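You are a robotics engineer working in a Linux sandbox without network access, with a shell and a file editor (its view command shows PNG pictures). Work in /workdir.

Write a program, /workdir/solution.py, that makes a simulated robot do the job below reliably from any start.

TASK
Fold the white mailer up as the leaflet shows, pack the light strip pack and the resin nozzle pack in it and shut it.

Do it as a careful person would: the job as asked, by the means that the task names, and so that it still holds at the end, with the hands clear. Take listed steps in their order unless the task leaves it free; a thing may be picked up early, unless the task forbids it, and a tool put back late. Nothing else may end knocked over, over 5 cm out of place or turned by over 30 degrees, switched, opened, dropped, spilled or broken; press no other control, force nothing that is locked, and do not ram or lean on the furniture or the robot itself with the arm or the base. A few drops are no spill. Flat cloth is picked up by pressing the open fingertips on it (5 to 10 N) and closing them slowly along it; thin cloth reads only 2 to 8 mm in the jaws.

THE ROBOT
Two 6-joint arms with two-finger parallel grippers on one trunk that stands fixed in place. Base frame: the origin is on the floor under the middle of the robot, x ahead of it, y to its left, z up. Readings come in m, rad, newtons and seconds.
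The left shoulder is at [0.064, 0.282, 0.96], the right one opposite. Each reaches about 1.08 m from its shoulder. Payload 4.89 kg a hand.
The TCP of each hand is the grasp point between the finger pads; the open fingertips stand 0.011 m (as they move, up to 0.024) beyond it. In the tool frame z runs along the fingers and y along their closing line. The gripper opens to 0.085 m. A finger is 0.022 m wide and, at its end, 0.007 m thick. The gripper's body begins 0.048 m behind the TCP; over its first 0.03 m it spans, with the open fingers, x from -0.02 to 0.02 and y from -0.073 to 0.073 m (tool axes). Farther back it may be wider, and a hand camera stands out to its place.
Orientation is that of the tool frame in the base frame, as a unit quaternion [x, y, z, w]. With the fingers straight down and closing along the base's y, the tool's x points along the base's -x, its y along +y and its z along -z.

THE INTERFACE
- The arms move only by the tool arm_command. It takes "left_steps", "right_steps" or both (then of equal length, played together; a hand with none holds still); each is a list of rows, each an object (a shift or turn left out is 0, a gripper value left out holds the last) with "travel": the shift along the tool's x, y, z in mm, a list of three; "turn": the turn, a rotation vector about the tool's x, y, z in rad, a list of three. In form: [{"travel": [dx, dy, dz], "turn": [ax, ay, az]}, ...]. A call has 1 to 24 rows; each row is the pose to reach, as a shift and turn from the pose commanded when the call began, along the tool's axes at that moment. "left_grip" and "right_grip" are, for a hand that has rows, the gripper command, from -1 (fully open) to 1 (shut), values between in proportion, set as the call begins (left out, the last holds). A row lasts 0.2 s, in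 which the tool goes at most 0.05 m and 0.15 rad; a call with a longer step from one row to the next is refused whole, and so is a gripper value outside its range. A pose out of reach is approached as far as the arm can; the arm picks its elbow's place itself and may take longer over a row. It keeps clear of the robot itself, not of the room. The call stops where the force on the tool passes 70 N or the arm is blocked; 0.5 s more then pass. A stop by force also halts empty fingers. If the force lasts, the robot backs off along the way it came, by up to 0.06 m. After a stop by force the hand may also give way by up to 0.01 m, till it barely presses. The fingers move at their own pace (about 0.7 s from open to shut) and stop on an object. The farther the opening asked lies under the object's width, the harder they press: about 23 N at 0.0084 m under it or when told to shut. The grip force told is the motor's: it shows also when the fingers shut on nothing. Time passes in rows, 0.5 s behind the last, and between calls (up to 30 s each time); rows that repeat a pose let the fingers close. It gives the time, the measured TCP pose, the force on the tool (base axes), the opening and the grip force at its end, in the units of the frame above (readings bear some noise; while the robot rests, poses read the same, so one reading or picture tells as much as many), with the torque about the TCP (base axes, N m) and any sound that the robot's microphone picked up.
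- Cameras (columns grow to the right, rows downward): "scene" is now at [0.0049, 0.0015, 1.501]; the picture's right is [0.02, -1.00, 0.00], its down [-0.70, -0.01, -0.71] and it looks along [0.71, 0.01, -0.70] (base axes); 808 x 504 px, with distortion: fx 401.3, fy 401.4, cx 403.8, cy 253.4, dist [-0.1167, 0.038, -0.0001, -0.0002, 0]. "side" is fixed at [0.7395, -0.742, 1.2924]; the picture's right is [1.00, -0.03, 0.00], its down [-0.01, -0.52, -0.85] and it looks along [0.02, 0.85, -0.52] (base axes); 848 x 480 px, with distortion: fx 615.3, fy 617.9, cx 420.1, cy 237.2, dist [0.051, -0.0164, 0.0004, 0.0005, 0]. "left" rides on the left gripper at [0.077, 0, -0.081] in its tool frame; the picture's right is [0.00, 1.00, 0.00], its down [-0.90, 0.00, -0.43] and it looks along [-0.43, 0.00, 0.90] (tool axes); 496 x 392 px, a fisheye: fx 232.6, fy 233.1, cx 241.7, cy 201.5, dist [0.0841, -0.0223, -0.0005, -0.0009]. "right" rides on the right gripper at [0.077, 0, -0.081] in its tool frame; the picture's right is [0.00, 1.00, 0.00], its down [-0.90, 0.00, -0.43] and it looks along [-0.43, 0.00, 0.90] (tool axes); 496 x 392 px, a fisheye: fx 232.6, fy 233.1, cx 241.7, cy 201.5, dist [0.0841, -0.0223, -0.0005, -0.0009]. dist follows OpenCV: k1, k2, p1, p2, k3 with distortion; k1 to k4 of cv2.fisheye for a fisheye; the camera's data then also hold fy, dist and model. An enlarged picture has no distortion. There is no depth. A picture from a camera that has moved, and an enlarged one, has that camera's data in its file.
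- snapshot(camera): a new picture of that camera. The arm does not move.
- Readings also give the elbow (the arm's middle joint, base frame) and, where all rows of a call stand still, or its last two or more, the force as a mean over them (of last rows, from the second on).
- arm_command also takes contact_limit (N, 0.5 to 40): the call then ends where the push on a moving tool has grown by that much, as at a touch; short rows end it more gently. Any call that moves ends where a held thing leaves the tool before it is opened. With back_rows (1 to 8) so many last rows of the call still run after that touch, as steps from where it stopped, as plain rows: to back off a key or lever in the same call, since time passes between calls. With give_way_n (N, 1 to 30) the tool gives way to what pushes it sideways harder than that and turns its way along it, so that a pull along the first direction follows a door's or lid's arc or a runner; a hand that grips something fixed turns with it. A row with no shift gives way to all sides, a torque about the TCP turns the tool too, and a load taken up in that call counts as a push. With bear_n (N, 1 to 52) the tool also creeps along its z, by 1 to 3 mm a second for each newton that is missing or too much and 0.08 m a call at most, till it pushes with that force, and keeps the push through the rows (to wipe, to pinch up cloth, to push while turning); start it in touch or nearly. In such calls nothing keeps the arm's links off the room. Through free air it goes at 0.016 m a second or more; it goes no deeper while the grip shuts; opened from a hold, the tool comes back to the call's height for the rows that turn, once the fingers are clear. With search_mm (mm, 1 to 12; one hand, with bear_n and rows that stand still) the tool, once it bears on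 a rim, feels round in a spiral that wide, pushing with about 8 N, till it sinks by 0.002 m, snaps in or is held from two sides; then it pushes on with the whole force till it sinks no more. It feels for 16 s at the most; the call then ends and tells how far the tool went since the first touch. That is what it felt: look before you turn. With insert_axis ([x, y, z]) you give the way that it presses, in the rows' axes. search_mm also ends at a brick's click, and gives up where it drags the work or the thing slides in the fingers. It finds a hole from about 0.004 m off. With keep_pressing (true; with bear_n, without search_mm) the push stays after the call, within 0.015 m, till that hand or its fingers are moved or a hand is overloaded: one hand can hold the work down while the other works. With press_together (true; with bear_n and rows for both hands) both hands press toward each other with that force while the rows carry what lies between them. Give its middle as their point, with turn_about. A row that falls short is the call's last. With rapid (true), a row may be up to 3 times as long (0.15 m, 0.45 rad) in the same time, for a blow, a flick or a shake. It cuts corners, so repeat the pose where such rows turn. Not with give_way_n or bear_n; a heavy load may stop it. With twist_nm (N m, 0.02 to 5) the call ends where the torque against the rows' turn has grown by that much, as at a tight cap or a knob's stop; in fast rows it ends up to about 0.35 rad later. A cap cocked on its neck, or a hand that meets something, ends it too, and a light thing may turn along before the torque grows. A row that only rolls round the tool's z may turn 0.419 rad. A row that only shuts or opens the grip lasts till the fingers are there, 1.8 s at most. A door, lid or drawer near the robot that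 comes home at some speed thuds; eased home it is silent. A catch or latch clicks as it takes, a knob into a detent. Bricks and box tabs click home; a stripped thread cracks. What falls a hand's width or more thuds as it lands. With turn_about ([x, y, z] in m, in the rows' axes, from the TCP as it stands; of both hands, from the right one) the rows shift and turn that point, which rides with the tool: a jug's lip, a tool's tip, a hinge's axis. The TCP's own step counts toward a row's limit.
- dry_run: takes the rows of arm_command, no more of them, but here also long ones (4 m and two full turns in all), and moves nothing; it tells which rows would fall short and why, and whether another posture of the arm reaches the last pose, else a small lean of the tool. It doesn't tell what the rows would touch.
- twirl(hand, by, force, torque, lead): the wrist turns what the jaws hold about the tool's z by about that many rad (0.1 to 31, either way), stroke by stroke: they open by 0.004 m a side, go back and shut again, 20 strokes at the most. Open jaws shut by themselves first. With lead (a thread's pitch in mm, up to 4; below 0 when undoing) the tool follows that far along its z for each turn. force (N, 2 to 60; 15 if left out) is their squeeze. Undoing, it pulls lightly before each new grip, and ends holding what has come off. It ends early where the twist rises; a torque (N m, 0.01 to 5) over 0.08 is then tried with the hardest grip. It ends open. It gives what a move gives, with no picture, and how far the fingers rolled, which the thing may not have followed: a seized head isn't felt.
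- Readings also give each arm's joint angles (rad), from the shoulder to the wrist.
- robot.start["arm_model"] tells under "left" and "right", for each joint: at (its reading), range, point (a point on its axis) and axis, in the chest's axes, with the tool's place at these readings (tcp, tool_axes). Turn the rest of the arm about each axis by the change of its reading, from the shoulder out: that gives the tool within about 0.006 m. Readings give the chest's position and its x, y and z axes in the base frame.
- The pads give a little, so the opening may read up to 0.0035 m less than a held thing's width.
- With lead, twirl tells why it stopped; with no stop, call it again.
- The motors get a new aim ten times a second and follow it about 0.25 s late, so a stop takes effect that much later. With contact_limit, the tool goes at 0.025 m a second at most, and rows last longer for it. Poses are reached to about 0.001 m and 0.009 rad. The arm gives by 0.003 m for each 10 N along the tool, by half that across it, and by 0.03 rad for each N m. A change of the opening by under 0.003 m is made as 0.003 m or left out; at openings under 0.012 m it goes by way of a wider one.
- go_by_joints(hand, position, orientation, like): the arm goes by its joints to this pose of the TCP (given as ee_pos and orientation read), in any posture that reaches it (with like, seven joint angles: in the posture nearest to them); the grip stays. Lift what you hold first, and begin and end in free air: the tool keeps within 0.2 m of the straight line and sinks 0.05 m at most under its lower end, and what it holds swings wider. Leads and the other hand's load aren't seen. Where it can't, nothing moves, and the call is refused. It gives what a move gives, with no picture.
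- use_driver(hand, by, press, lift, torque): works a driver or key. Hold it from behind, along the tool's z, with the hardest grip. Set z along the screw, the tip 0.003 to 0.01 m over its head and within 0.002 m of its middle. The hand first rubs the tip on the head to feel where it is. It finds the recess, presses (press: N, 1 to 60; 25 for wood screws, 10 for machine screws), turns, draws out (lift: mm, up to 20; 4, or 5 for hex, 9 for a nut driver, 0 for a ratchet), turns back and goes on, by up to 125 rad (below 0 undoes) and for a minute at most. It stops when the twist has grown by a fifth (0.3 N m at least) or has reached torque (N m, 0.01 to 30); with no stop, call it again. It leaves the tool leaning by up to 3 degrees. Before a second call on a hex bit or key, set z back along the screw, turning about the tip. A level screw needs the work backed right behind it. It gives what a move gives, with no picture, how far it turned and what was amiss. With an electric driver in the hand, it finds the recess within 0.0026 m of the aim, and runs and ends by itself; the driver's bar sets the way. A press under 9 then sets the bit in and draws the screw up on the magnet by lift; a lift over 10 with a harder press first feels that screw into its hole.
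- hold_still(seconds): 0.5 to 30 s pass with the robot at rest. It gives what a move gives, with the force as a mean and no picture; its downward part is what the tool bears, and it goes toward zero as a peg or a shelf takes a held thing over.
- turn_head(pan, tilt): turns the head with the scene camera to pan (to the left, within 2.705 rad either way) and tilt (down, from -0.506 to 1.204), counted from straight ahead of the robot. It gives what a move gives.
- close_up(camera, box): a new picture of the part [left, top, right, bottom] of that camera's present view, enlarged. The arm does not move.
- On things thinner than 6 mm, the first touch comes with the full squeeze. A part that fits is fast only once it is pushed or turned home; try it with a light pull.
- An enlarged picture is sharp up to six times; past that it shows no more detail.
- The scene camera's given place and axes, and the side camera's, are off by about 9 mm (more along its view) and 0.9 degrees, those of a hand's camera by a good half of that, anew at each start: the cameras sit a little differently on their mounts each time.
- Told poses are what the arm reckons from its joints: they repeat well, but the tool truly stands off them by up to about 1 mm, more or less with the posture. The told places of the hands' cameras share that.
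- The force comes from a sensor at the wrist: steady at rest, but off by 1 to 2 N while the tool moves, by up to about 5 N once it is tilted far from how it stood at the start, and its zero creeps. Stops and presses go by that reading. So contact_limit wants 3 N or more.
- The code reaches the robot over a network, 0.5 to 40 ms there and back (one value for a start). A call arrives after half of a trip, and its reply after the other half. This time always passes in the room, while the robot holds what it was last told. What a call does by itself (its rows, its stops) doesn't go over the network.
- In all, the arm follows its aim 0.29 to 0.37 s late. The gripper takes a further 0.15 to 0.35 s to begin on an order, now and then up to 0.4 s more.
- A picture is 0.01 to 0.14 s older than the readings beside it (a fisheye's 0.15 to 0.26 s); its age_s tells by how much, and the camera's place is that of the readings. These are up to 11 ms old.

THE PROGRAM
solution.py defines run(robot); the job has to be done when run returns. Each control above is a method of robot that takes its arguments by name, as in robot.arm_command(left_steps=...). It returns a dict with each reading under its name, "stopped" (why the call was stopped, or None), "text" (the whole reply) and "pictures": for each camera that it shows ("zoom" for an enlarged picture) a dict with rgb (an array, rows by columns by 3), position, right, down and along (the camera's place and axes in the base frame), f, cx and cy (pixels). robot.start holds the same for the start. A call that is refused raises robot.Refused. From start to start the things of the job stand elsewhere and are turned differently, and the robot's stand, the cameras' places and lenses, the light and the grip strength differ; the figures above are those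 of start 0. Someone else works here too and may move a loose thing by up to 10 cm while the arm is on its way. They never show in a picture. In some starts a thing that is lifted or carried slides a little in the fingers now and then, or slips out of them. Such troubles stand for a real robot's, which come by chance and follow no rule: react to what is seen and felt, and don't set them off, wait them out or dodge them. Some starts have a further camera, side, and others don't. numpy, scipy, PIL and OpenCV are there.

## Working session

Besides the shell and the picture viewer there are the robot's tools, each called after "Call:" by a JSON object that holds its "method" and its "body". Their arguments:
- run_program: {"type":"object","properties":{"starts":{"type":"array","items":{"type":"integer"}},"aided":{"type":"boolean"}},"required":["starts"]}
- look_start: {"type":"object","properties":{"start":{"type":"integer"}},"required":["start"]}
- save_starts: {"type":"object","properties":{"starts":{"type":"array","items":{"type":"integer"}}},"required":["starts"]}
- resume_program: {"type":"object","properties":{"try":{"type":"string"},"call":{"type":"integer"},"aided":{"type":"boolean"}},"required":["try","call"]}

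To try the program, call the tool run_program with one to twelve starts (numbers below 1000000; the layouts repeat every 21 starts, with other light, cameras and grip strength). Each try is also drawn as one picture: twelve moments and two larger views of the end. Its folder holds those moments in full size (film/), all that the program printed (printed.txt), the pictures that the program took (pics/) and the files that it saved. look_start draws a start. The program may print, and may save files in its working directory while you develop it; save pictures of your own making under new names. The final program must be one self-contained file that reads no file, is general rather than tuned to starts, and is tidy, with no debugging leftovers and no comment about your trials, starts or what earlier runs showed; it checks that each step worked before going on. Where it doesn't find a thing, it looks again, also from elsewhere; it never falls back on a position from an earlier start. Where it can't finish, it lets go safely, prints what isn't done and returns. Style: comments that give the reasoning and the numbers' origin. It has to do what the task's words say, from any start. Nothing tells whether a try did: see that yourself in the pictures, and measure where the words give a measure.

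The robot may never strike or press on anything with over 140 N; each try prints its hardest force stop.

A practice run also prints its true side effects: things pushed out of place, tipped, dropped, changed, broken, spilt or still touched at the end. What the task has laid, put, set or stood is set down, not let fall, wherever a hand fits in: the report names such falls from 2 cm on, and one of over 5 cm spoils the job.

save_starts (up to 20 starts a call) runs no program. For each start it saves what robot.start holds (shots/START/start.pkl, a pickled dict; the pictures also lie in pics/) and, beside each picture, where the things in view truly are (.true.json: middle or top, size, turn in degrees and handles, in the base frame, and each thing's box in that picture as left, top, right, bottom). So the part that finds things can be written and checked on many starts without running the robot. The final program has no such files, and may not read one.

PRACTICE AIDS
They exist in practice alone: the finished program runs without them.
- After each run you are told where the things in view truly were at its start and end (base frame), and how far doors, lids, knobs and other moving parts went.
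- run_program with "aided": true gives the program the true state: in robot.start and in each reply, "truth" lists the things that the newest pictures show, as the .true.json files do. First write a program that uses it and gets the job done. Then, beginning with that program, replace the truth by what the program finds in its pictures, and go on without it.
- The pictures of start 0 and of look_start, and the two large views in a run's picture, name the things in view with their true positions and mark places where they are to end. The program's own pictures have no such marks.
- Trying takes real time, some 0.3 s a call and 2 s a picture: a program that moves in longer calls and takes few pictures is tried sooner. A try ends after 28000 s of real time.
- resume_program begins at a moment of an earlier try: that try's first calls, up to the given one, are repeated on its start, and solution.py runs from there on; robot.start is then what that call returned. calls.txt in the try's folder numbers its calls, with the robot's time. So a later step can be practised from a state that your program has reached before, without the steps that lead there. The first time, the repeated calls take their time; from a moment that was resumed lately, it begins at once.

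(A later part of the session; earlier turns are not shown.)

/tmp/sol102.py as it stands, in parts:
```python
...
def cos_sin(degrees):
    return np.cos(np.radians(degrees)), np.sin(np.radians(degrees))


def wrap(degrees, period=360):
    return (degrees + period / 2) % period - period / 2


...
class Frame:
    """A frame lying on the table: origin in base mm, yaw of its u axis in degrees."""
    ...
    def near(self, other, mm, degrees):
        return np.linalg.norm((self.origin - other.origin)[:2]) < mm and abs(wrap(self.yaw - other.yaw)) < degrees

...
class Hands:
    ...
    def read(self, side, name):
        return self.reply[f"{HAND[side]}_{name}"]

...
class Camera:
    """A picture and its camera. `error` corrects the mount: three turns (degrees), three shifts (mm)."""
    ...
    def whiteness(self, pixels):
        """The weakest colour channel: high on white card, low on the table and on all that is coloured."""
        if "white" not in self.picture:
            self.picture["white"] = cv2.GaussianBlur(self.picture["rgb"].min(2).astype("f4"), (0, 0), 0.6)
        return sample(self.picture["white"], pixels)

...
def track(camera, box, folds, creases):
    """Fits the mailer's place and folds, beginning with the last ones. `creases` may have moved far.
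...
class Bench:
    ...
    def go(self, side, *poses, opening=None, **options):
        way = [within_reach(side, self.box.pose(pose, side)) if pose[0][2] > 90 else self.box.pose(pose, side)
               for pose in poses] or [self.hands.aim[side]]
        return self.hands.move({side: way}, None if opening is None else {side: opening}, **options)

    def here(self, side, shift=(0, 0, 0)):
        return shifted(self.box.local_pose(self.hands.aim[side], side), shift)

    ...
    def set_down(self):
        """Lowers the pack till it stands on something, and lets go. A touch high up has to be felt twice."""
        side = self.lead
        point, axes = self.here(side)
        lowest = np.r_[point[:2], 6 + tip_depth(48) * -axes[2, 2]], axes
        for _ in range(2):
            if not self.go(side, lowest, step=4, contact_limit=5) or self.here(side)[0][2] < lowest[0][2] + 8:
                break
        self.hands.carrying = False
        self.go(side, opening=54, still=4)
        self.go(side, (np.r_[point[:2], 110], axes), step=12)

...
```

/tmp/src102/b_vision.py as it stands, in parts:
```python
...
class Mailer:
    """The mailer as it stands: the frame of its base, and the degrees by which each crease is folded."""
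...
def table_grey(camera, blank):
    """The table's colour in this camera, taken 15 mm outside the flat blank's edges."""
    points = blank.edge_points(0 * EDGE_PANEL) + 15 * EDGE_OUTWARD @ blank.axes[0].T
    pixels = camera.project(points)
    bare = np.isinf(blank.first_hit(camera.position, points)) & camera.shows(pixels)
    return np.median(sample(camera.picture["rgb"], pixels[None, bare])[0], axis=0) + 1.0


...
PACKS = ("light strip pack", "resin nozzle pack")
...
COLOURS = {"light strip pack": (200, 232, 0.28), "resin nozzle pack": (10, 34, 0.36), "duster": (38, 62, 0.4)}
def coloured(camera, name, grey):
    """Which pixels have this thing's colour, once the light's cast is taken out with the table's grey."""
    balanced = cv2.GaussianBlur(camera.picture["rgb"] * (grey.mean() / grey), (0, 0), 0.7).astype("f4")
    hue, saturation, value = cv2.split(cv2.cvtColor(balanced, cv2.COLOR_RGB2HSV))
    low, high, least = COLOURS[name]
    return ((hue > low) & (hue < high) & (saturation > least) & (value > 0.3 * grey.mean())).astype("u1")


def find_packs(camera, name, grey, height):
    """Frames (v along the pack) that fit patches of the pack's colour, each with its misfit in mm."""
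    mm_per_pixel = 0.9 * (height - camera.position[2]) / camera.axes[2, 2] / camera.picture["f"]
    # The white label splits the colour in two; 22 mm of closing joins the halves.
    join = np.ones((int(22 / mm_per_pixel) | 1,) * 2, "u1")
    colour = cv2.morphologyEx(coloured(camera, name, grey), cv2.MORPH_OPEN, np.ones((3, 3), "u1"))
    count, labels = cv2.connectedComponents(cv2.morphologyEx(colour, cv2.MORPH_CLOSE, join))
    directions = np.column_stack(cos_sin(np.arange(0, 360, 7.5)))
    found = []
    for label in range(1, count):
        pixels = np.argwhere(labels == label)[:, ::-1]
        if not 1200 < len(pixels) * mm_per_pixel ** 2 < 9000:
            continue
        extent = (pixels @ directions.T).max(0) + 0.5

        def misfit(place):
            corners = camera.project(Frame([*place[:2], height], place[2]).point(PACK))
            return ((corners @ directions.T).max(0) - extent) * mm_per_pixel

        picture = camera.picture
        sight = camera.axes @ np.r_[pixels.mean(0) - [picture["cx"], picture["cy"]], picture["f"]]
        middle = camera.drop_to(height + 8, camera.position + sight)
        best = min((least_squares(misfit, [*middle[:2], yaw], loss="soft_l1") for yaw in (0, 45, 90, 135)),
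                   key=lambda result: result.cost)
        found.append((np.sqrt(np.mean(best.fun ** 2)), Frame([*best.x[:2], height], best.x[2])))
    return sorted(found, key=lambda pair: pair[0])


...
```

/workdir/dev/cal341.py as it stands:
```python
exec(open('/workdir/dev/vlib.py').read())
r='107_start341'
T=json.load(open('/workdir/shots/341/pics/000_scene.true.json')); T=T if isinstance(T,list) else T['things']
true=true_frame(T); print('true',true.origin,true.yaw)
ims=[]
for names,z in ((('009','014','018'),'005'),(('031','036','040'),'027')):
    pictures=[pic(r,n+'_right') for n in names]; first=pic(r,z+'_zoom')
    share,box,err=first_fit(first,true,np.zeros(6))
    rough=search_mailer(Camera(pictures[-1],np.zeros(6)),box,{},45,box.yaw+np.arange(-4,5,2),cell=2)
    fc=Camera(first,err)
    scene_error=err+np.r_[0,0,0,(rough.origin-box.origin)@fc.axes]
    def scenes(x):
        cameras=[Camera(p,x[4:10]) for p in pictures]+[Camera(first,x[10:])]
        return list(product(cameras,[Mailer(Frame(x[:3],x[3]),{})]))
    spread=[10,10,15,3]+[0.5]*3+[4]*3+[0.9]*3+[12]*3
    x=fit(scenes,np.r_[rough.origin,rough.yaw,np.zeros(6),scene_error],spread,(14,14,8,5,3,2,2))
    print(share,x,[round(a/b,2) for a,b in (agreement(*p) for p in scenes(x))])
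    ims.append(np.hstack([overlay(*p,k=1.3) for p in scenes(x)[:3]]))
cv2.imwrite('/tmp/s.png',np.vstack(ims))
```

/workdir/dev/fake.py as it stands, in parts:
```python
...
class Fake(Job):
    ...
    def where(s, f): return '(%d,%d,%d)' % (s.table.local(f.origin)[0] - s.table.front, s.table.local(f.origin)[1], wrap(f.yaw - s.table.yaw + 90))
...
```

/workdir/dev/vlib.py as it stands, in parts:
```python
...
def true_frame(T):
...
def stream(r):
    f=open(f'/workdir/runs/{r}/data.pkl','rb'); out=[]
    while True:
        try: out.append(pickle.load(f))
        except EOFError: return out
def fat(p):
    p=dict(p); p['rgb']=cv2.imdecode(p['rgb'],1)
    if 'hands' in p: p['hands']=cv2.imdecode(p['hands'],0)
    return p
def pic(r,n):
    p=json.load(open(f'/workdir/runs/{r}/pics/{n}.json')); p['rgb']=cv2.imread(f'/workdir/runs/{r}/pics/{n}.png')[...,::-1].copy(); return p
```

```bash
cd /workdir && cat > dev/reg2.py <<'EOF'
"""old against new find_steps on saved looks, with more exposure"""
exec(open('/workdir/dev/vlib.py').read())
SH={'front wall':'front','back wall':'back','lid':'lid','tuck flap':'tuck'}
for s_ in ('right ','left '):
    for a_,b_ in (('front ear','front ear'),('back ear','back ear'),('lid wing','wing'),('outer wall','wall'),('wall top','top'),('inner wall','inner')): SH[s_+a_]=s_+b_
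old=find_steps
def new(camera, pixels, step, reach):
    offsets = np.arange(-reach - 1.5, reach + 1.6, 0.5)
    line = pixels[:, None] + offsets[:, None] * step[:, None]
    profile = sum(camera.whiteness(line + k * step[:, None, ::-1] * [1, -1]) for k in (-1.5, 0, 1.5)) / 3
    fall = profile[:, :-4] - profile[:, 4:]
    offsets = offsets[2:-2]
    best = 1 + (fall * (1 - 0.4 * (offsets / offsets[-1]) ** 2))[:, 1:-1].argmax(1)
    before, peak, after = (fall[np.arange(len(fall)), best + k] for k in (-1, 0, 1))
    offset = offsets[best] + np.clip(0.25 * (after - before) / np.maximum(2 * peak - before - after, 1e-3), -0.5, 0.5)
    white = np.percentile(camera.picture["white"], 97)
    clear = np.clip(0.4 * (255 - profile[np.arange(len(fall)), best + 4]), 10, 0.12 * white)
    return offset, np.clip(peak / clear - 0.5, 0, 1)
def expose(p,g):
    p=dict(p); p['rgb']=np.clip(p['rgb']*float(g),0,255).astype('u1'); return p
if __name__=='__main__':
  gains=eval(sys.argv[1])
  for run in sys.argv[2:]:
    D=[]; last=None
    for kind,d in stream(run):
        if kind!='look': continue
        key=(tuple(d['box'][0]),tuple(d['folds'].values()))
        if key==last: continue
        last=key; D.append(d)
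    D=[d for i,d in enumerate(D) if d['creases'] or i%3==0]
    for g in gains:
      for nm,fs in (('old',old),('new',new)):
        find_steps=fs; rng=np.random.default_rng(0); S=[];W=[];E=[];bad=[];P=[]
        for d in D:
            cam=Camera(expose(fat(d['pic']),g),d['error']); A=dict(d['folds']); T={SH[t['name'][13:]]:t['now'] for t in d['truth'] if 'now' in t and t['name'][13:] in SH}
            for k in A:
                if k not in d['creases'] and abs(A[k]-T.get(k,A[k]))>9: A[k]=T[k]
            sh,b,f=track(cam,Frame(*d['box']),A,d['creases']); S.append(sh)
            m=[t for t in d['truth'] if t['name']=='white mailer']
            if m and m[0].get('tilt',0)<2: P.append(np.linalg.norm(b.origin[:2]-np.array(m[0]['centre'][:2])*1000))
            for k in d['creases']:
                if k in T:
                    E.append(abs(f[k]-T[k]))
                    if E[-1]>6: bad.append(f"{d['n']} {k}:{f[k]:.0f}/{T[k]:.0f}")
            a=rng.uniform(0,360); r=rng.uniform(15,100)
            s2,b2,_=track(cam,Frame(b.origin+[*(r*np.array(cos_sin(a))),0],b.yaw+rng.uniform(-10,10)),f,[])
            if not b2.near(b,3,2): W.append(s2)
        print(run,g,nm,len(D),'share min %.2f med %.2f'%(min(S),np.median(S)),'wrong max %.2f'%max(W),'pos %.1f/%.1f'%(np.median(P),max(P)),'ang %.1f'%np.median(E),bad,flush=True)
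EOF
(OMP_NUM_THREADS=1 timeout 560 python3 dev/reg2.py "[1,1.25]" 058_start8 069_start105 > /tmp/a1.txt 2>&1 &) ; OMP_NUM_THREADS=1 timeout 560 python3 dev/reg2.py "[1,1.3,1.6]" 058_start0 069_start117; sleep 5; cat /tmp/a1.txt
```

```text
058_start0 1 old 35 share min 0.80 med 0.92 wrong max 0.39 pos 1.8/6.0 ang 0.5 ['171 back:130/85', '189 right back ear:95/87']
058_start0 1 new 35 share min 0.80 med 0.92 wrong max 0.39 pos 1.8/6.0 ang 0.5 ['171 back:130/85', '189 right back ear:95/87']
058_start0 1.3 old 35 share min 0.83 med 0.92 wrong max 0.40 pos 1.9/6.0 ang 0.5 ['171 back:130/85', '189 right back ear:95/87']
058_start0 1.3 new 35 share min 0.84 med 0.92 wrong max 0.36 pos 1.9/5.9 ang 0.5 ['171 back:130/85', '189 right back ear:95/87']
058_start0 1.6 old 35 share min 0.84 med 0.93 wrong max 0.41 pos 1.9/6.0 ang 0.5 ['171 back:130/85', '189 right back ear:94/87']
058_start0 1.6 new 35 share min 0.84 med 0.94 wrong max 0.46 pos 1.9/6.0 ang 0.4 ['171 back:130/85', '189 right back ear:94/87']
069_start117 1 old 40 share min 0.72 med 0.94 wrong max 0.43 pos 0.5/2.8 ang 0.7 ['204 right back ear:94/86']
069_start117 1 new 40 share min 0.72 med 0.94 wrong max 0.43 pos 0.5/2.8 ang 0.7 ['204 right back ear:94/86']
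069_start117 1.3 old 40 share min 0.73 med 0.94 wrong max 0.43 pos 0.5/2.8 ang 0.7 ['204 right back ear:94/86']
069_start117 1.3 new 40 share min 0.74 med 0.94 wrong max 0.43 pos 0.5/2.8 ang 0.7 ['204 right back ear:94/86']
069_start117 1.6 old 40 share min 0.78 med 0.95 wrong max 0.45 pos 0.5/2.8 ang 0.6 ['204 right back ear:94/86']
069_start117 1.6 new 40 share min 0.79 med 0.95 wrong max 0.45 pos 0.5/2.8 ang 0.6 ['204 right back ear:94/86']
058_start8 1 old 34 share min 0.79 med 0.94 wrong max 0.34 pos 0.5/8.8 ang 0.4 ['166 right back ear:93/85']
058_start8 1 new 34 share min 0.79 med 0.94 wrong max 0.35 pos 0.5/8.8 ang 0.4 ['166 right back ear:93/85']
058_start8 1.25 old 34 share min 0.80 med 0.95 wrong max 0.36 pos 0.5/8.8 ang 0.4 ['166 right back ear:93/85']
058_start8 1.25 new 34 share min 0.80 med 0.95 wrong max 0.39 pos 0.5/8.8 ang 0.5 ['166 right back ear:93/85']
069_start105 1 old 38 share min 0.76 med 0.92 wrong max 0.50 pos 0.5/4.5 ang 0.4 ['211 right back ear:94/84']
069_start105 1 new 38 share min 0.76 med 0.92 wrong max 0.50 pos 0.5/4.5 ang 0.4 ['211 right back ear:94/84']
069_start105 1.25 old 38 share min 0.76 med 0.92 wrong max 0.50 pos 0.5/4.5 ang 0.4 ['211 right back ear:94/84']
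069_start105 1.25 new 38 share min 0.76 med 0.92 wrong max 0.50 pos 0.5/4.5 ang 0.4 ['211 right back ear:94/84']
```

```bash
cd /workdir && python3 - <<'EOF'
p='src/b_vision.py'; s=open(p).read()
old='''    white = np.percentile(camera.picture["white"], 97)
    return offset, np.clip(peak / (0.12 * white) - 0.5, 0, 1)
'''
new='''    # A clear step is 12 % of the card's white. Of overexposed card only the step's foot shows, up to 255.
    foot = profile[np.arange(len(fall)), best + 4]
    clear = np.clip(0.4 * (255 - foot), 10, 0.12 * np.percentile(camera.picture["white"], 97))
    return offset, np.clip(peak / clear - 0.5, 0, 1)
'''
assert old in s; s=s.replace(old,new)
old='''    low, high, least = COLOURS[name]
'''
new='''    low, high, least = COLOURS[name]
    # Overexposure clips the red first, which turns orange toward yellow.
    high = np.where(camera.picture["rgb"][..., 0] > 245, high + 26, high)
'''
assert old in s; s=s.replace(old,new)
open(p,'w').write(s)
EOF
python3 dev/cal341.py
cat > dev/pack341.py <<'EOF'
exec(open('/workdir/dev/vlib.py').read())
new=coloured
def old(camera, name, grey):
    balanced = cv2.GaussianBlur(camera.picture["rgb"] * (grey.mean() / grey), (0, 0), 0.7).astype("f4")
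    hue, saturation, value = cv2.split(cv2.cvtColor(balanced, cv2.COLOR_RGB2HSV))
    low, high, least = COLOURS[name]
    return ((hue > low) & (hue < high) & (saturation > least) & (value > 0.3 * grey.mean())).astype("u1")
err=np.array([0.1,0.62,-0.95,-2.4,-0.4,-13.5]); grey=np.array([219,194,170.])
ims=[]
for n,name in (('445',PACKS[0]),('448',PACKS[0]),('484',PACKS[1]),('504',PACKS[1]),('524',PACKS[1]),('543',PACKS[1])):
    cam=Camera(pic('107_start341',n+'_right'),err)
    for nm,f in (('old',old),('new',new)):
        coloured=f
        print(n,nm,[(round(m,2),fr.origin,round(wrap(fr.yaw,180),1)) for m,fr in find_packs(cam,name,grey,730)])
    im=cam.picture['rgb'][...,::-1].copy(); im[new(cam,name,grey)>0]=(0,255,0); ims.append(im)
cv2.imwrite('/tmp/s.png',np.vstack([np.hstack(ims[:3]),np.hstack(ims[3:])]))
# saved pictures, exposed more
for g in (1,1.4,1.8,2.2):
  for nm,f in (('old',old),('new',new)):
    coloured=f; R={n:[] for n in PACKS}
    for run in sorted(glob.glob('/workdir/runs/069_*/data.pkl'))+sorted(glob.glob('/workdir/runs/10[01]_*/data.pkl'))+sorted(glob.glob('/workdir/runs/085_*/data.pkl')):
        for kind,d in stream(run.split('/')[-2]):
            if kind!='pack' or abs(d['height']-730)>5 or d['truth'] is None or d['truth']['centre'][2]>0.7395: continue
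            p=fat(d['pic']); p['rgb']=np.clip(p['rgb']*float(g),0,255).astype('u1')
            F=find_packs(Camera(p,d['error']),d['name'],np.clip(d['grey']*g,0,255),d['height'])
            R[d['name']].append((F[0][0],np.linalg.norm(F[0][1].origin[:2]-np.array(d['truth']['centre'][:2])*1000)) if F and F[0][0]<3 else (np.nan,np.nan))
    print(g,nm,[(len(r),int(np.isnan(np.array(r)[:,0]).sum()),np.nanmedian(r,0),np.nanmax(r,0)) for r in R.values()],flush=True)
EOF
timeout 560 python3 dev/pack341.py
```

```text
true [754.7   21.76 730.  ] -100.51124572024327
0.9867092500721895 [756.36  21.18 730.63 -99.81   0.13   0.76  -1.09  -3.33  -0.44 -12.75  -0.07  -0.52  -0.98   3.26  -1.01  21.57] [np.float64(0.83), np.float64(0.86), np.float64(0.78), np.float64(0.99)]
0.986341911174923 [756.45  21.39 730.72 -99.92   0.13   0.71  -1.    -3.08  -0.43 -12.58  -0.08  -0.44  -0.9    1.71  -0.97  21.33] [np.float64(0.86), np.float64(0.84), np.float64(0.77), np.float64(0.99)]
445 old [(np.float64(0.86), array([ 658.68, -266.4 ,  730.  ]), np.float64(-68.3))]
445 new [(np.float64(0.86), array([ 658.68, -266.4 ,  730.  ]), np.float64(-68.3))]
448 old [(np.float64(0.79), array([ 702.12, -354.71,  730.  ]), np.float64(-72.7))]
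448 new [(np.float64(0.79), array([ 702.12, -354.71,  730.  ]), np.float64(-72.7))]
484 old []
484 new [(np.float64(0.67), array([ 849.93, -308.2 ,  730.  ]), np.float64(20.0))]
504 old []
504 new [(np.float64(0.6), array([ 849.86, -308.25,  730.  ]), np.float64(19.9))]
524 old []
524 new [(np.float64(0.62), array([ 850.01, -308.2 ,  730.  ]), np.float64(20.1))]
543 old []
543 new [(np.float64(0.65), array([ 849.81, -307.97,  730.  ]), np.float64(20.0))]
1 old [(76, 0, array([0.58, 1.4 ]), array([1.86, 6.8 ])), (85, 2, array([0.46, 1.34]), array([1.44, 2.92]))]
1 new [(76, 0, array([0.58, 1.4 ]), array([1.86, 6.8 ])), (85, 2, array([0.46, 1.34]), array([1.44, 2.92]))]
1.4 old [(76, 0, array([0.58, 1.4 ]), array([1.9, 6.8])), (85, 10, array([0.45, 1.35]), array([2.07, 2.92]))]
1.4 new [(76, 0, array([0.58, 1.4 ]), array([1.9, 6.8])), (85, 2, array([0.46, 1.35]), array([1.44, 2.92]))]
1.8 old [(76, 2, array([0.57, 1.38]), array([2.02, 6.8 ])), (85, 44, array([0.44, 1.36]), array([2.8 , 2.92]))]
1.8 new [(76, 2, array([0.57, 1.38]), array([2.02, 6.8 ])), (85, 7, array([0.46, 1.35]), array([1.74, 2.92]))]
2.2 old [(76, 5, array([0.59, 1.44]), array([2.7 , 6.78])), (85, 81, array([1.39, 1.08]), array([2.91, 2.28]))]
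2.2 new [(76, 5, array([0.59, 1.44]), array([2.7 , 6.78])), (85, 20, array([0.5 , 1.29]), array([2.07, 2.88]))]
```

```bash
cd /workdir && python3 - <<'EOF'
p='src/b_vision.py'; s=open(p).read()
old='''    balanced = cv2.GaussianBlur(camera.picture["rgb"] * (grey.mean() / grey), (0, 0), 0.7).astype("f4")
    hue, saturation, value = cv2.split(cv2.cvtColor(balanced, cv2.COLOR_RGB2HSV))
    low, high, least = COLOURS[name]
    # Overexposure clips the red first, which turns orange toward yellow.
    high = np.where(camera.picture["rgb"][..., 0] > 245, high + 26, high)
'''
new='''    rgb, gains = camera.picture["rgb"], grey.mean() / grey
    # Overexposed white has lost the cast, and has to stay white.
    balanced = cv2.GaussianBlur(np.minimum(rgb * gains, 255 * gains.min()), (0, 0), 0.7).astype("f4")
    hue, saturation, value = cv2.split(cv2.cvtColor(balanced, cv2.COLOR_RGB2HSV))
    low, high, least = COLOURS[name]
    # Overexposed orange loses its red first, and turns toward yellow.
    high = np.where(rgb[..., 0] > 245, high + 26, high)
'''
assert old in s; s=s.replace(old,new)
open(p,'w').write(s)
EOF
timeout 560 python3 dev/pack341.py | tail -16
python3 - <<'EOF'
exec(open('/workdir/dev/vlib.py').read())
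R=[]
for d in sorted(glob.glob('/workdir/shots/*')):
    s=int(d.split('/')[-1]); p=json.load(open(d+'/pics/000_scene.json')); p['rgb']=cv2.imread(d+'/pics/000_scene.png')[...,::-1].copy()
    T=json.load(open(d+'/pics/000_scene.true.json')); T=T if isinstance(T,list) else T['things']
    try: g=table_grey(Camera(p,np.zeros(6)),Mailer(true_frame(T),{}))
    except Exception as e: continue
    R.append((round(g[0]/g[2],2),s,g))
R.sort(key=lambda r:r[0]); print(R[:4]); print(R[-8:])
EOF
```

```text
484 old []
484 new [(np.float64(0.67), array([ 849.93, -308.2 ,  730.  ]), np.float64(20.0))]
504 old []
504 new [(np.float64(0.6), array([ 849.86, -308.25,  730.  ]), np.float64(19.9))]
524 old []
524 new [(np.float64(0.62), array([ 850.01, -308.2 ,  730.  ]), np.float64(20.1))]
543 old []
543 new [(np.float64(0.65), array([ 849.81, -307.97,  730.  ]), np.float64(20.0))]
1 old [(76, 0, array([0.58, 1.4 ]), array([1.86, 6.8 ])), (85, 2, array([0.46, 1.34]), array([1.44, 2.92]))]
1 new [(76, 0, array([0.58, 1.4 ]), array([1.86, 6.8 ])), (85, 2, array([0.46, 1.34]), array([1.44, 2.92]))]
1.4 old [(76, 0, array([0.58, 1.4 ]), array([1.9, 6.8])), (85, 10, array([0.45, 1.35]), array([2.07, 2.92]))]
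1.4 new [(76, 0, array([0.58, 1.4 ]), array([1.9, 6.8])), (85, 2, array([0.46, 1.35]), array([1.44, 2.92]))]
1.8 old [(76, 2, array([0.57, 1.38]), array([2.02, 6.8 ])), (85, 44, array([0.44, 1.36]), array([2.8 , 2.92]))]
1.8 new [(76, 4, array([0.57, 1.36]), array([1.87, 6.8 ])), (85, 7, array([0.46, 1.35]), array([1.66, 2.92]))]
2.2 old [(76, 5, array([0.59, 1.44]), array([2.7 , 6.78])), (85, 81, array([1.39, 1.08]), array([2.91, 2.28]))]
2.2 new [(76, 12, array([0.61, 1.42]), array([2.7 , 6.08])), (85, 15, array([0.51, 1.31]), array([1.67, 2.88]))]
[(np.float64(0.68), 188, array([111. , 142.5, 163. ])), (np.float64(0.76), 167, array([105.5, 127.5, 138. ])), (np.float64(0.79), 146, array([ 97., 108., 123.])), (np.float64(0.85), 40, array([ 87., 101., 102.]))]
[(np.float64(1.22), 460, array([111., 103.,  91.])), (np.float64(1.23), 409, array([122. , 109.5,  99. ])), (np.float64(1.24), 457, array([120., 108.,  97.])), (np.float64(1.25), 32, array([101.,  92.,  81.])), (np.float64(1.25), 442, array([137.5, 124. , 110. ])), (np.float64(1.3), 403, array([159. , 140. , 122.5])), (np.float64(1.3), 51, array([125., 109.,  96.])), (np.float64(1.31), 467, array([138.5, 121. , 106. ]))]
```

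```bash
cd /workdir && python3 - <<'EOF'
p='src/b_vision.py'; s=open(p).read()
a=s.index('    rgb, gains = camera.picture["rgb"], grey.mean() / grey'); b=s.index('def find_packs')
s=s[:a]+'''    rgb = camera.picture["rgb"]
    balanced = cv2.GaussianBlur(rgb * (grey.mean() / grey), (0, 0), 0.7).astype("f4")
    hue, saturation, value = cv2.split(cv2.cvtColor(balanced, cv2.COLOR_RGB2HSV))
    low, high, least = COLOURS[name]
    # Overexposed, orange loses its red first and turns toward yellow; white loses the cast and would seem tinted.
    high = np.where(rgb[..., 0] > 245, high + 26, high)
    usable = (value > 0.3 * grey.mean()) & (rgb.min(2) < 230)
    return ((hue > low) & (hue < high) & (saturation > least) & usable).astype("u1")


'''+s[b:]
open(p,'w').write(s)
EOF
timeout 560 python3 dev/pack341.py | tail -10; grep -n "left the tool" runs/107_start34[37]/printed.txt runs/102_start329/printed.txt | cut -c1-400; ls runs/107_start343 runs/100_start322; grep -n "left the tool" runs/10[01]_start322/full.log | cut -c1-400
```

```text
543 old []
543 new [(np.float64(0.65), array([ 849.81, -307.97,  730.  ]), np.float64(20.0))]
1 old [(76, 0, array([0.58, 1.4 ]), array([1.86, 6.8 ])), (85, 2, array([0.46, 1.34]), array([1.44, 2.92]))]
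1 new [(76, 0, array([0.58, 1.4 ]), array([1.86, 6.8 ])), (85, 2, array([0.46, 1.34]), array([1.44, 2.92]))]
1.4 old [(76, 0, array([0.58, 1.4 ]), array([1.9, 6.8])), (85, 10, array([0.45, 1.35]), array([2.07, 2.92]))]
1.4 new [(76, 0, array([0.58, 1.4 ]), array([1.9, 6.8])), (85, 2, array([0.46, 1.35]), array([1.44, 2.92]))]
1.8 old [(76, 2, array([0.57, 1.38]), array([2.02, 6.8 ])), (85, 44, array([0.44, 1.36]), array([2.8 , 2.92]))]
1.8 new [(76, 2, array([0.57, 1.38]), array([2.02, 6.8 ])), (85, 7, array([0.46, 1.35]), array([1.74, 2.92]))]
2.2 old [(76, 5, array([0.59, 1.44]), array([2.7 , 6.78])), (85, 81, array([1.39, 1.08]), array([2.91, 2.28]))]
2.2 new [(76, 5, array([0.59, 1.44]), array([2.7 , 6.78])), (85, 20, array([0.5 , 1.29]), array([2.07, 2.88]))]
runs/107_start343/printed.txt:1:While trying to pack the resin nozzle pack: a hand was stopped (stopped in row 10 (right hand): the held thing left the tool; the commanded pose is now the measured one).
runs/107_start347/printed.txt:1:While trying to pack the resin nozzle pack: a hand was stopped (stopped in row 10 (right hand): the held thing left the tool; the commanded pose is now the measured one).
runs/102_start329/printed.txt:1:While trying to lay the blank at the table's edge: a hand was stopped (stopped in row 7 (right hand): the held thing left the tool; the commanded pose is now the measured one).
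runs/100_start322:
calls.log
calls.txt
data.pkl
film
film.png
full.log
pics
printed.txt
solution.py
state_1.pkl
state_118.pkl
state_175.pkl
state_195.pkl
state_214.pkl
state_234.pkl
state_253.pkl
state_324.pkl
state_380.pkl
state_417.pkl
state_454.pkl
state_490.pkl
state_508.pkl
state_528.pkl
state_574.pkl
state_606.pkl
state_640.pkl

runs/107_start343:
calls.txt
film
film.png
pics
printed.txt
solution.py
runs/100_start322/full.log:152:TROUBLE a hand was stopped (stopped in row 10 (right hand): the held thing left the tool; the commanded pose is now the measured one) ['pack_in:1852', 'set_down:1356', 'go:845', 'move:296']
runs/101_start322/full.log:155:TROUBLE a hand was stopped (stopped in row 10 (right hand): the held thing left the tool; the commanded pose is now the measured one) ['pack_in:1867', 'set_down:1364', 'go:852', 'move:303']
```

```bash
cd /workdir && sed -n 138,180p runs/101_start322/full.log | cut -c1-230; grep -n "left the tool" -B4 -A8 runs/101_start322/calls.log | cut -c1-330 | tail -16
```

```text
  carried 3.1
  light strip pack #425 true [18.  4. 11.] 0 t0 ['2.4 [18.2  8.4] -0']
  look #428 0.91 moved [0 0] 0.0 | box [-1  0  1] -1 t0  | 
  share light strip pack 0.108
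== pack the resin nozzle pack #429 t=917 real 1615 
  station [  61.3 -237. ] 0.5 [23.2]
  share resin nozzle pack 0.0
  share light strip pack 0.108
  look #433 0.82 moved [0 0] -0.0 | box [-1  0  1] -1 t0  | Lin:89/94
  resin nozzle pack #442 true [349. 331.   8.] 63 t0 ['0.6 [349.8 330.7] 64']
  resin nozzle pack #445 true [349. 331.   8.] 63 t0 ['0.5 [349.5 330.8] 64']
  grip 47.3: 48.3 5.1
  carried 4.1
  carried 3.5
  resin nozzle pack #452 true [175. -12.  34.] 0 t5 ['0.8 [174.8 -12. ] 2']
  look #453 0.90 moved [1 0] 0.1 | box [-1  1  1] -1 t0  | Lin:89/94
  carried 3.0
TROUBLE a hand was stopped (stopped in row 10 (right hand): the held thing left the tool; the commanded pose is now the measured one) ['pack_in:1867', 'set_down:1364', 'go:852', 'move:303']
  trouble: #457 t=969 [-21   5   8] F [ 0 -1  3] w48 box [-1  1  1] -1 t0 
  carried 2.0
== pack the resin nozzle pack #466 t=992 real 1715 
  look #467 0.90 moved [0 0] 0.0 | box [-1  1  1] -1 t0  | 
  station [  61.4 -238. ] 0.6 [22.9]
  share resin nozzle pack 0.0
  share light strip pack 0.106
  look #471 0.80 moved [0 0] -0.0 | box [-1  1  1] -1 t0  | Lin:89/94
  resin nozzle pack #480 true [235.   2.   8.] -0 t0 ['0.5 [235.8   1.4] 1']
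  resin nozzle pack #483 true [235.   2.   8.] -0 t0 ['0.6 [235.7   1.4] 1']
  grip 47.3: 48.0 0.5
  grip 47.1: 47.7 2.8
  carried 3.2
  carried 2.5
  resin nozzle pack #492 true [175. -10.  34.] -0 t0 ['0.6 [175.2 -10.9] 1']
  look #493 0.91 moved [0 0] 0.0 | box [-1  1  1] -1 t0 back=89 | Lin:89/94
  carried 2.8
  resin nozzle pack #500 true [-20.   4.  11.] -0 t0 ['1.4 [-19.6   4.4] -1']
  look #503 0.92 moved [0 0] 0.0 | box [-1  1  1] -1 t0  | 
  share resin nozzle pack 0.117
== fold the lid's right wing #504 t=1055 real 1797 
  station [  61.4 -238. ] 0.6 [22.2 22.2]
  look #506 0.91 moved [0 0] 0.0 | box [-1  1  1] -1 t0  | Lin:89/94
  look #511 0.87 moved [1 5] 0.8 | box [0 1 1] -1 t0 tuck=4 lid=0 back=91 | lid:-0/0 tuck:6/4 Lin:89/94
  look #519 0.80 moved [0 0] -0.1 | box [0 1 1] -1 t0 Rwing=91 | Rwing:92/91
332-#462 t=983.8 [-1] n=5 {-1: 40.0} {} e=[[-0.7, 0.1, 0.0]] F=[[-1.0, -0.0, -1.0], [-0.0, -0.0, -1.0]] | 
333-#463 t=986.1 [1] n=5 {1: 70.4} {} e=[[-0.2, -0.1, -0.1]] F=[[-1.0, -0.0, -1.0], [-1.0, -0.0, -1.0]] | 
334-#464 t=988.0 [1] n=6 {} {} e=[[0.2, -0.1, 0.3]] F=[[-1.0, -1.0, -0.0], [-1.0, -0.0, -1.0]] | 
335-#465 t=991.1 [1, -1] n=12 {} {} e=[[-0.4, -0.1, 0.4], [0.3, 0.4, 0.5]] F=[[-0.0, -0.0, 0.0], [0.0, 0.0, -1.0]] | 
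--
408-#568 t=1238.1 [1] n=24 {} {} e=[[-0.7, 0.3, 2.0]] F=[[-2.0, 0.0, 3.0], [0.0, 1.0, 24.0]] | 
409-#569 t=1239.0 [1] n=1 {} {} e=[[-0.8, 0.3, 2.0]] F=[[-2.0, 0.0, 3.0], [0.0, 1.0, 24.0]] | 
410-#571 t=1241.1 [1] n=7 {} {} e=[[-1.1, 0.0, 2.4]] F=[[-2.0, -0.0, 4.0], [0.0, 2.0, 24.0]] | 
411-#572 t=1244.5 [1] n=13 {} {} e=[[-0.5, 0.2, 1.7]] F=[[-1.0, -1.0, 3.0], [0.0, 1.0, 24.0]] | 
412:#573 t=1245.7 [-1] n=5 {} {} e=[[0.0, 0.0, 0.0]] F=[[-1.0, -1.0, 4.0], [1.0, -2.0, -1.0]] | stopped in row 4 (left hand): the held thing left the tool; the commanded pose is now the measured one
413-#574 t=1247.0 [-1] n=3 {} {} e=[[-0.2, -0.2, 0.4]] F=[[-0.0, -0.0, 3.0], [1.0, -3.0, -1.0]] | 
414-#575 t=1248.1 [-1] n=2 {} {} e=[[0.0, 0.9, -1.0]] F=[[0.0, -1.0, 2.0], [2.0, -2.0, -1.0]] | 
415-#576 t=1249.9 [1] n=10 {} {'contact_limit': 7} e=[[0.9, 0.3, 0.0]] F=[[-0.0, -1.0, 2.0], [2.0, -2.0, -1.0]] | stopped in row 6 (right hand): the force on the tool changed by as much as was asked; the commanded pose now lies on the row's line, as far along as the tool got
416-#579 t=1262.4 [1] n=6 {} {} e=[[0.4, 0.2, -0.6]] F=[[0.0, -0.0, 0.0], [1.0, -2.0, -1.0]] | 
417-#580 t=1264.7 [1] n=3 {} {} e=[[-1.1, 0.3, -0.7]] F=[[0.0, -1.0, 1.0], [1.0, -2.0, -1.0]] | 
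418-#581 t=1269.0 [1, -1] n=18 {} {} e=[[-0.6, 0.3, 0.6], [-1.1, 0.4, -0.9]] F=[[0.0, -1.0, 0.0], [-0.0, -1.0, -1.0]] | 
```

```bash
cd /workdir; for r in runs/102_* runs/107_* runs/099_* runs/09[5-8]_*; do grep -H "70 N\|force" $r/printed.txt | cut -c1-330; done
```

```text
runs/102_start328/printed.txt:While trying to fold the front and back walls: a hand was stopped (stopped in row 7 (right hand): the force on the tool passed its limit at 70 N (the readings are from after the stop); the commanded pose is now the measured one).
runs/102_start331/printed.txt:While trying to fold the front and back walls: a hand was stopped (stopped in row 7 (right hand): the force on the tool passed its limit at 70 N (the readings are from after the stop); the commanded pose is now the measured one).
runs/107_start338/printed.txt:While trying to fold the front and back walls: a hand was stopped (stopped in row 8 (right hand): the force on the tool passed its limit at 70 N (the readings are from after the stop); the commanded pose is now the measured one).
runs/107_start339/printed.txt:While trying to fold the front and back walls: a hand was stopped (stopped in row 8 (right hand): the force on the tool passed its limit at 70 N (the readings are from after the stop); the commanded pose is now the measured one).
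runs/107_start356/printed.txt:While trying to fold the front and back walls: a hand was stopped (stopped in row 7 (left hand): the force on the tool passed its limit at 70 N (the readings are from after the stop); the commanded pose is now the measured one).
runs/099_start314/printed.txt:While trying to fold the front and back walls: a hand was stopped (stopped in row 8 (left hand): the force on the tool passed its limit at 70 N (the readings are from after the stop); the commanded pose is now the measured one).
runs/099_start314/printed.txt:While trying to fold and lock the left wall: a hand was stopped (stopped in row 14 (right hand): the force on the tool passed its limit at 70 N (the readings are from after the stop); the commanded pose is now the measured one).
```

```bash
cd /workdir && python3 - <<'EOF'
p='src/c_bench.py'; s=open(p).read()
old='''        for _ in range(2):
            if not self.go(side, lowest, step=4, contact_limit=5) or self.here(side)[0][2] < lowest[0][2] + 8:
                break
        self.hands.carrying = False
'''
new='''        # As it lands the pack settles in the jaws, which may be reported as a slip: the hand just goes on down.
        self.hands.carrying = False
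        for _ in range(2):
            if not self.go(side, lowest, step=4, contact_limit=5) or self.here(side)[0][2] < lowest[0][2] + 8:
                break
'''
assert old in s; s=s.replace(old,new)
open(p,'w').write(s)
EOF
python3 dev/build.py final && awk 'length>120' solution.py; diff solution.py /tmp/sol102.py; cp solution.py /tmp/sol108.py; cp -r src /tmp/src108
```

```text
512,515c512,513
<     # A clear step is 12 % of the card's white. Of overexposed card only the step's foot shows, up to 255.
<     foot = profile[np.arange(len(fall)), best + 4]
<     clear = np.clip(0.4 * (255 - foot), 10, 0.12 * np.percentile(camera.picture["white"], 97))
<     return offset, np.clip(peak / clear - 0.5, 0, 1)
---
>     white = np.percentile(camera.picture["white"], 97)
>     return offset, np.clip(peak / (0.12 * white) - 0.5, 0, 1)
702,703c700
<     rgb = camera.picture["rgb"]
<     balanced = cv2.GaussianBlur(rgb * (grey.mean() / grey), (0, 0), 0.7).astype("f4")
---
>     balanced = cv2.GaussianBlur(camera.picture["rgb"] * (grey.mean() / grey), (0, 0), 0.7).astype("f4")
706,709c703
<     # Overexposed, orange loses its red first and turns toward yellow; white loses the cast and would seem tinted.
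<     high = np.where(rgb[..., 0] > 245, high + 26, high)
<     usable = (value > 0.3 * grey.mean()) & (rgb.min(2) < 230)
<     return ((hue > low) & (hue < high) & (saturation > least) & usable).astype("u1")
---
>     return ((hue > low) & (hue < high) & (saturation > least) & (value > 0.3 * grey.mean())).astype("u1")
1360,1361d1353
<         # As it lands the pack settles in the jaws, which may be reported as a slip: the hand just goes on down.
<         self.hands.carrying = False
1364a1357
>         self.hands.carrying = False
```

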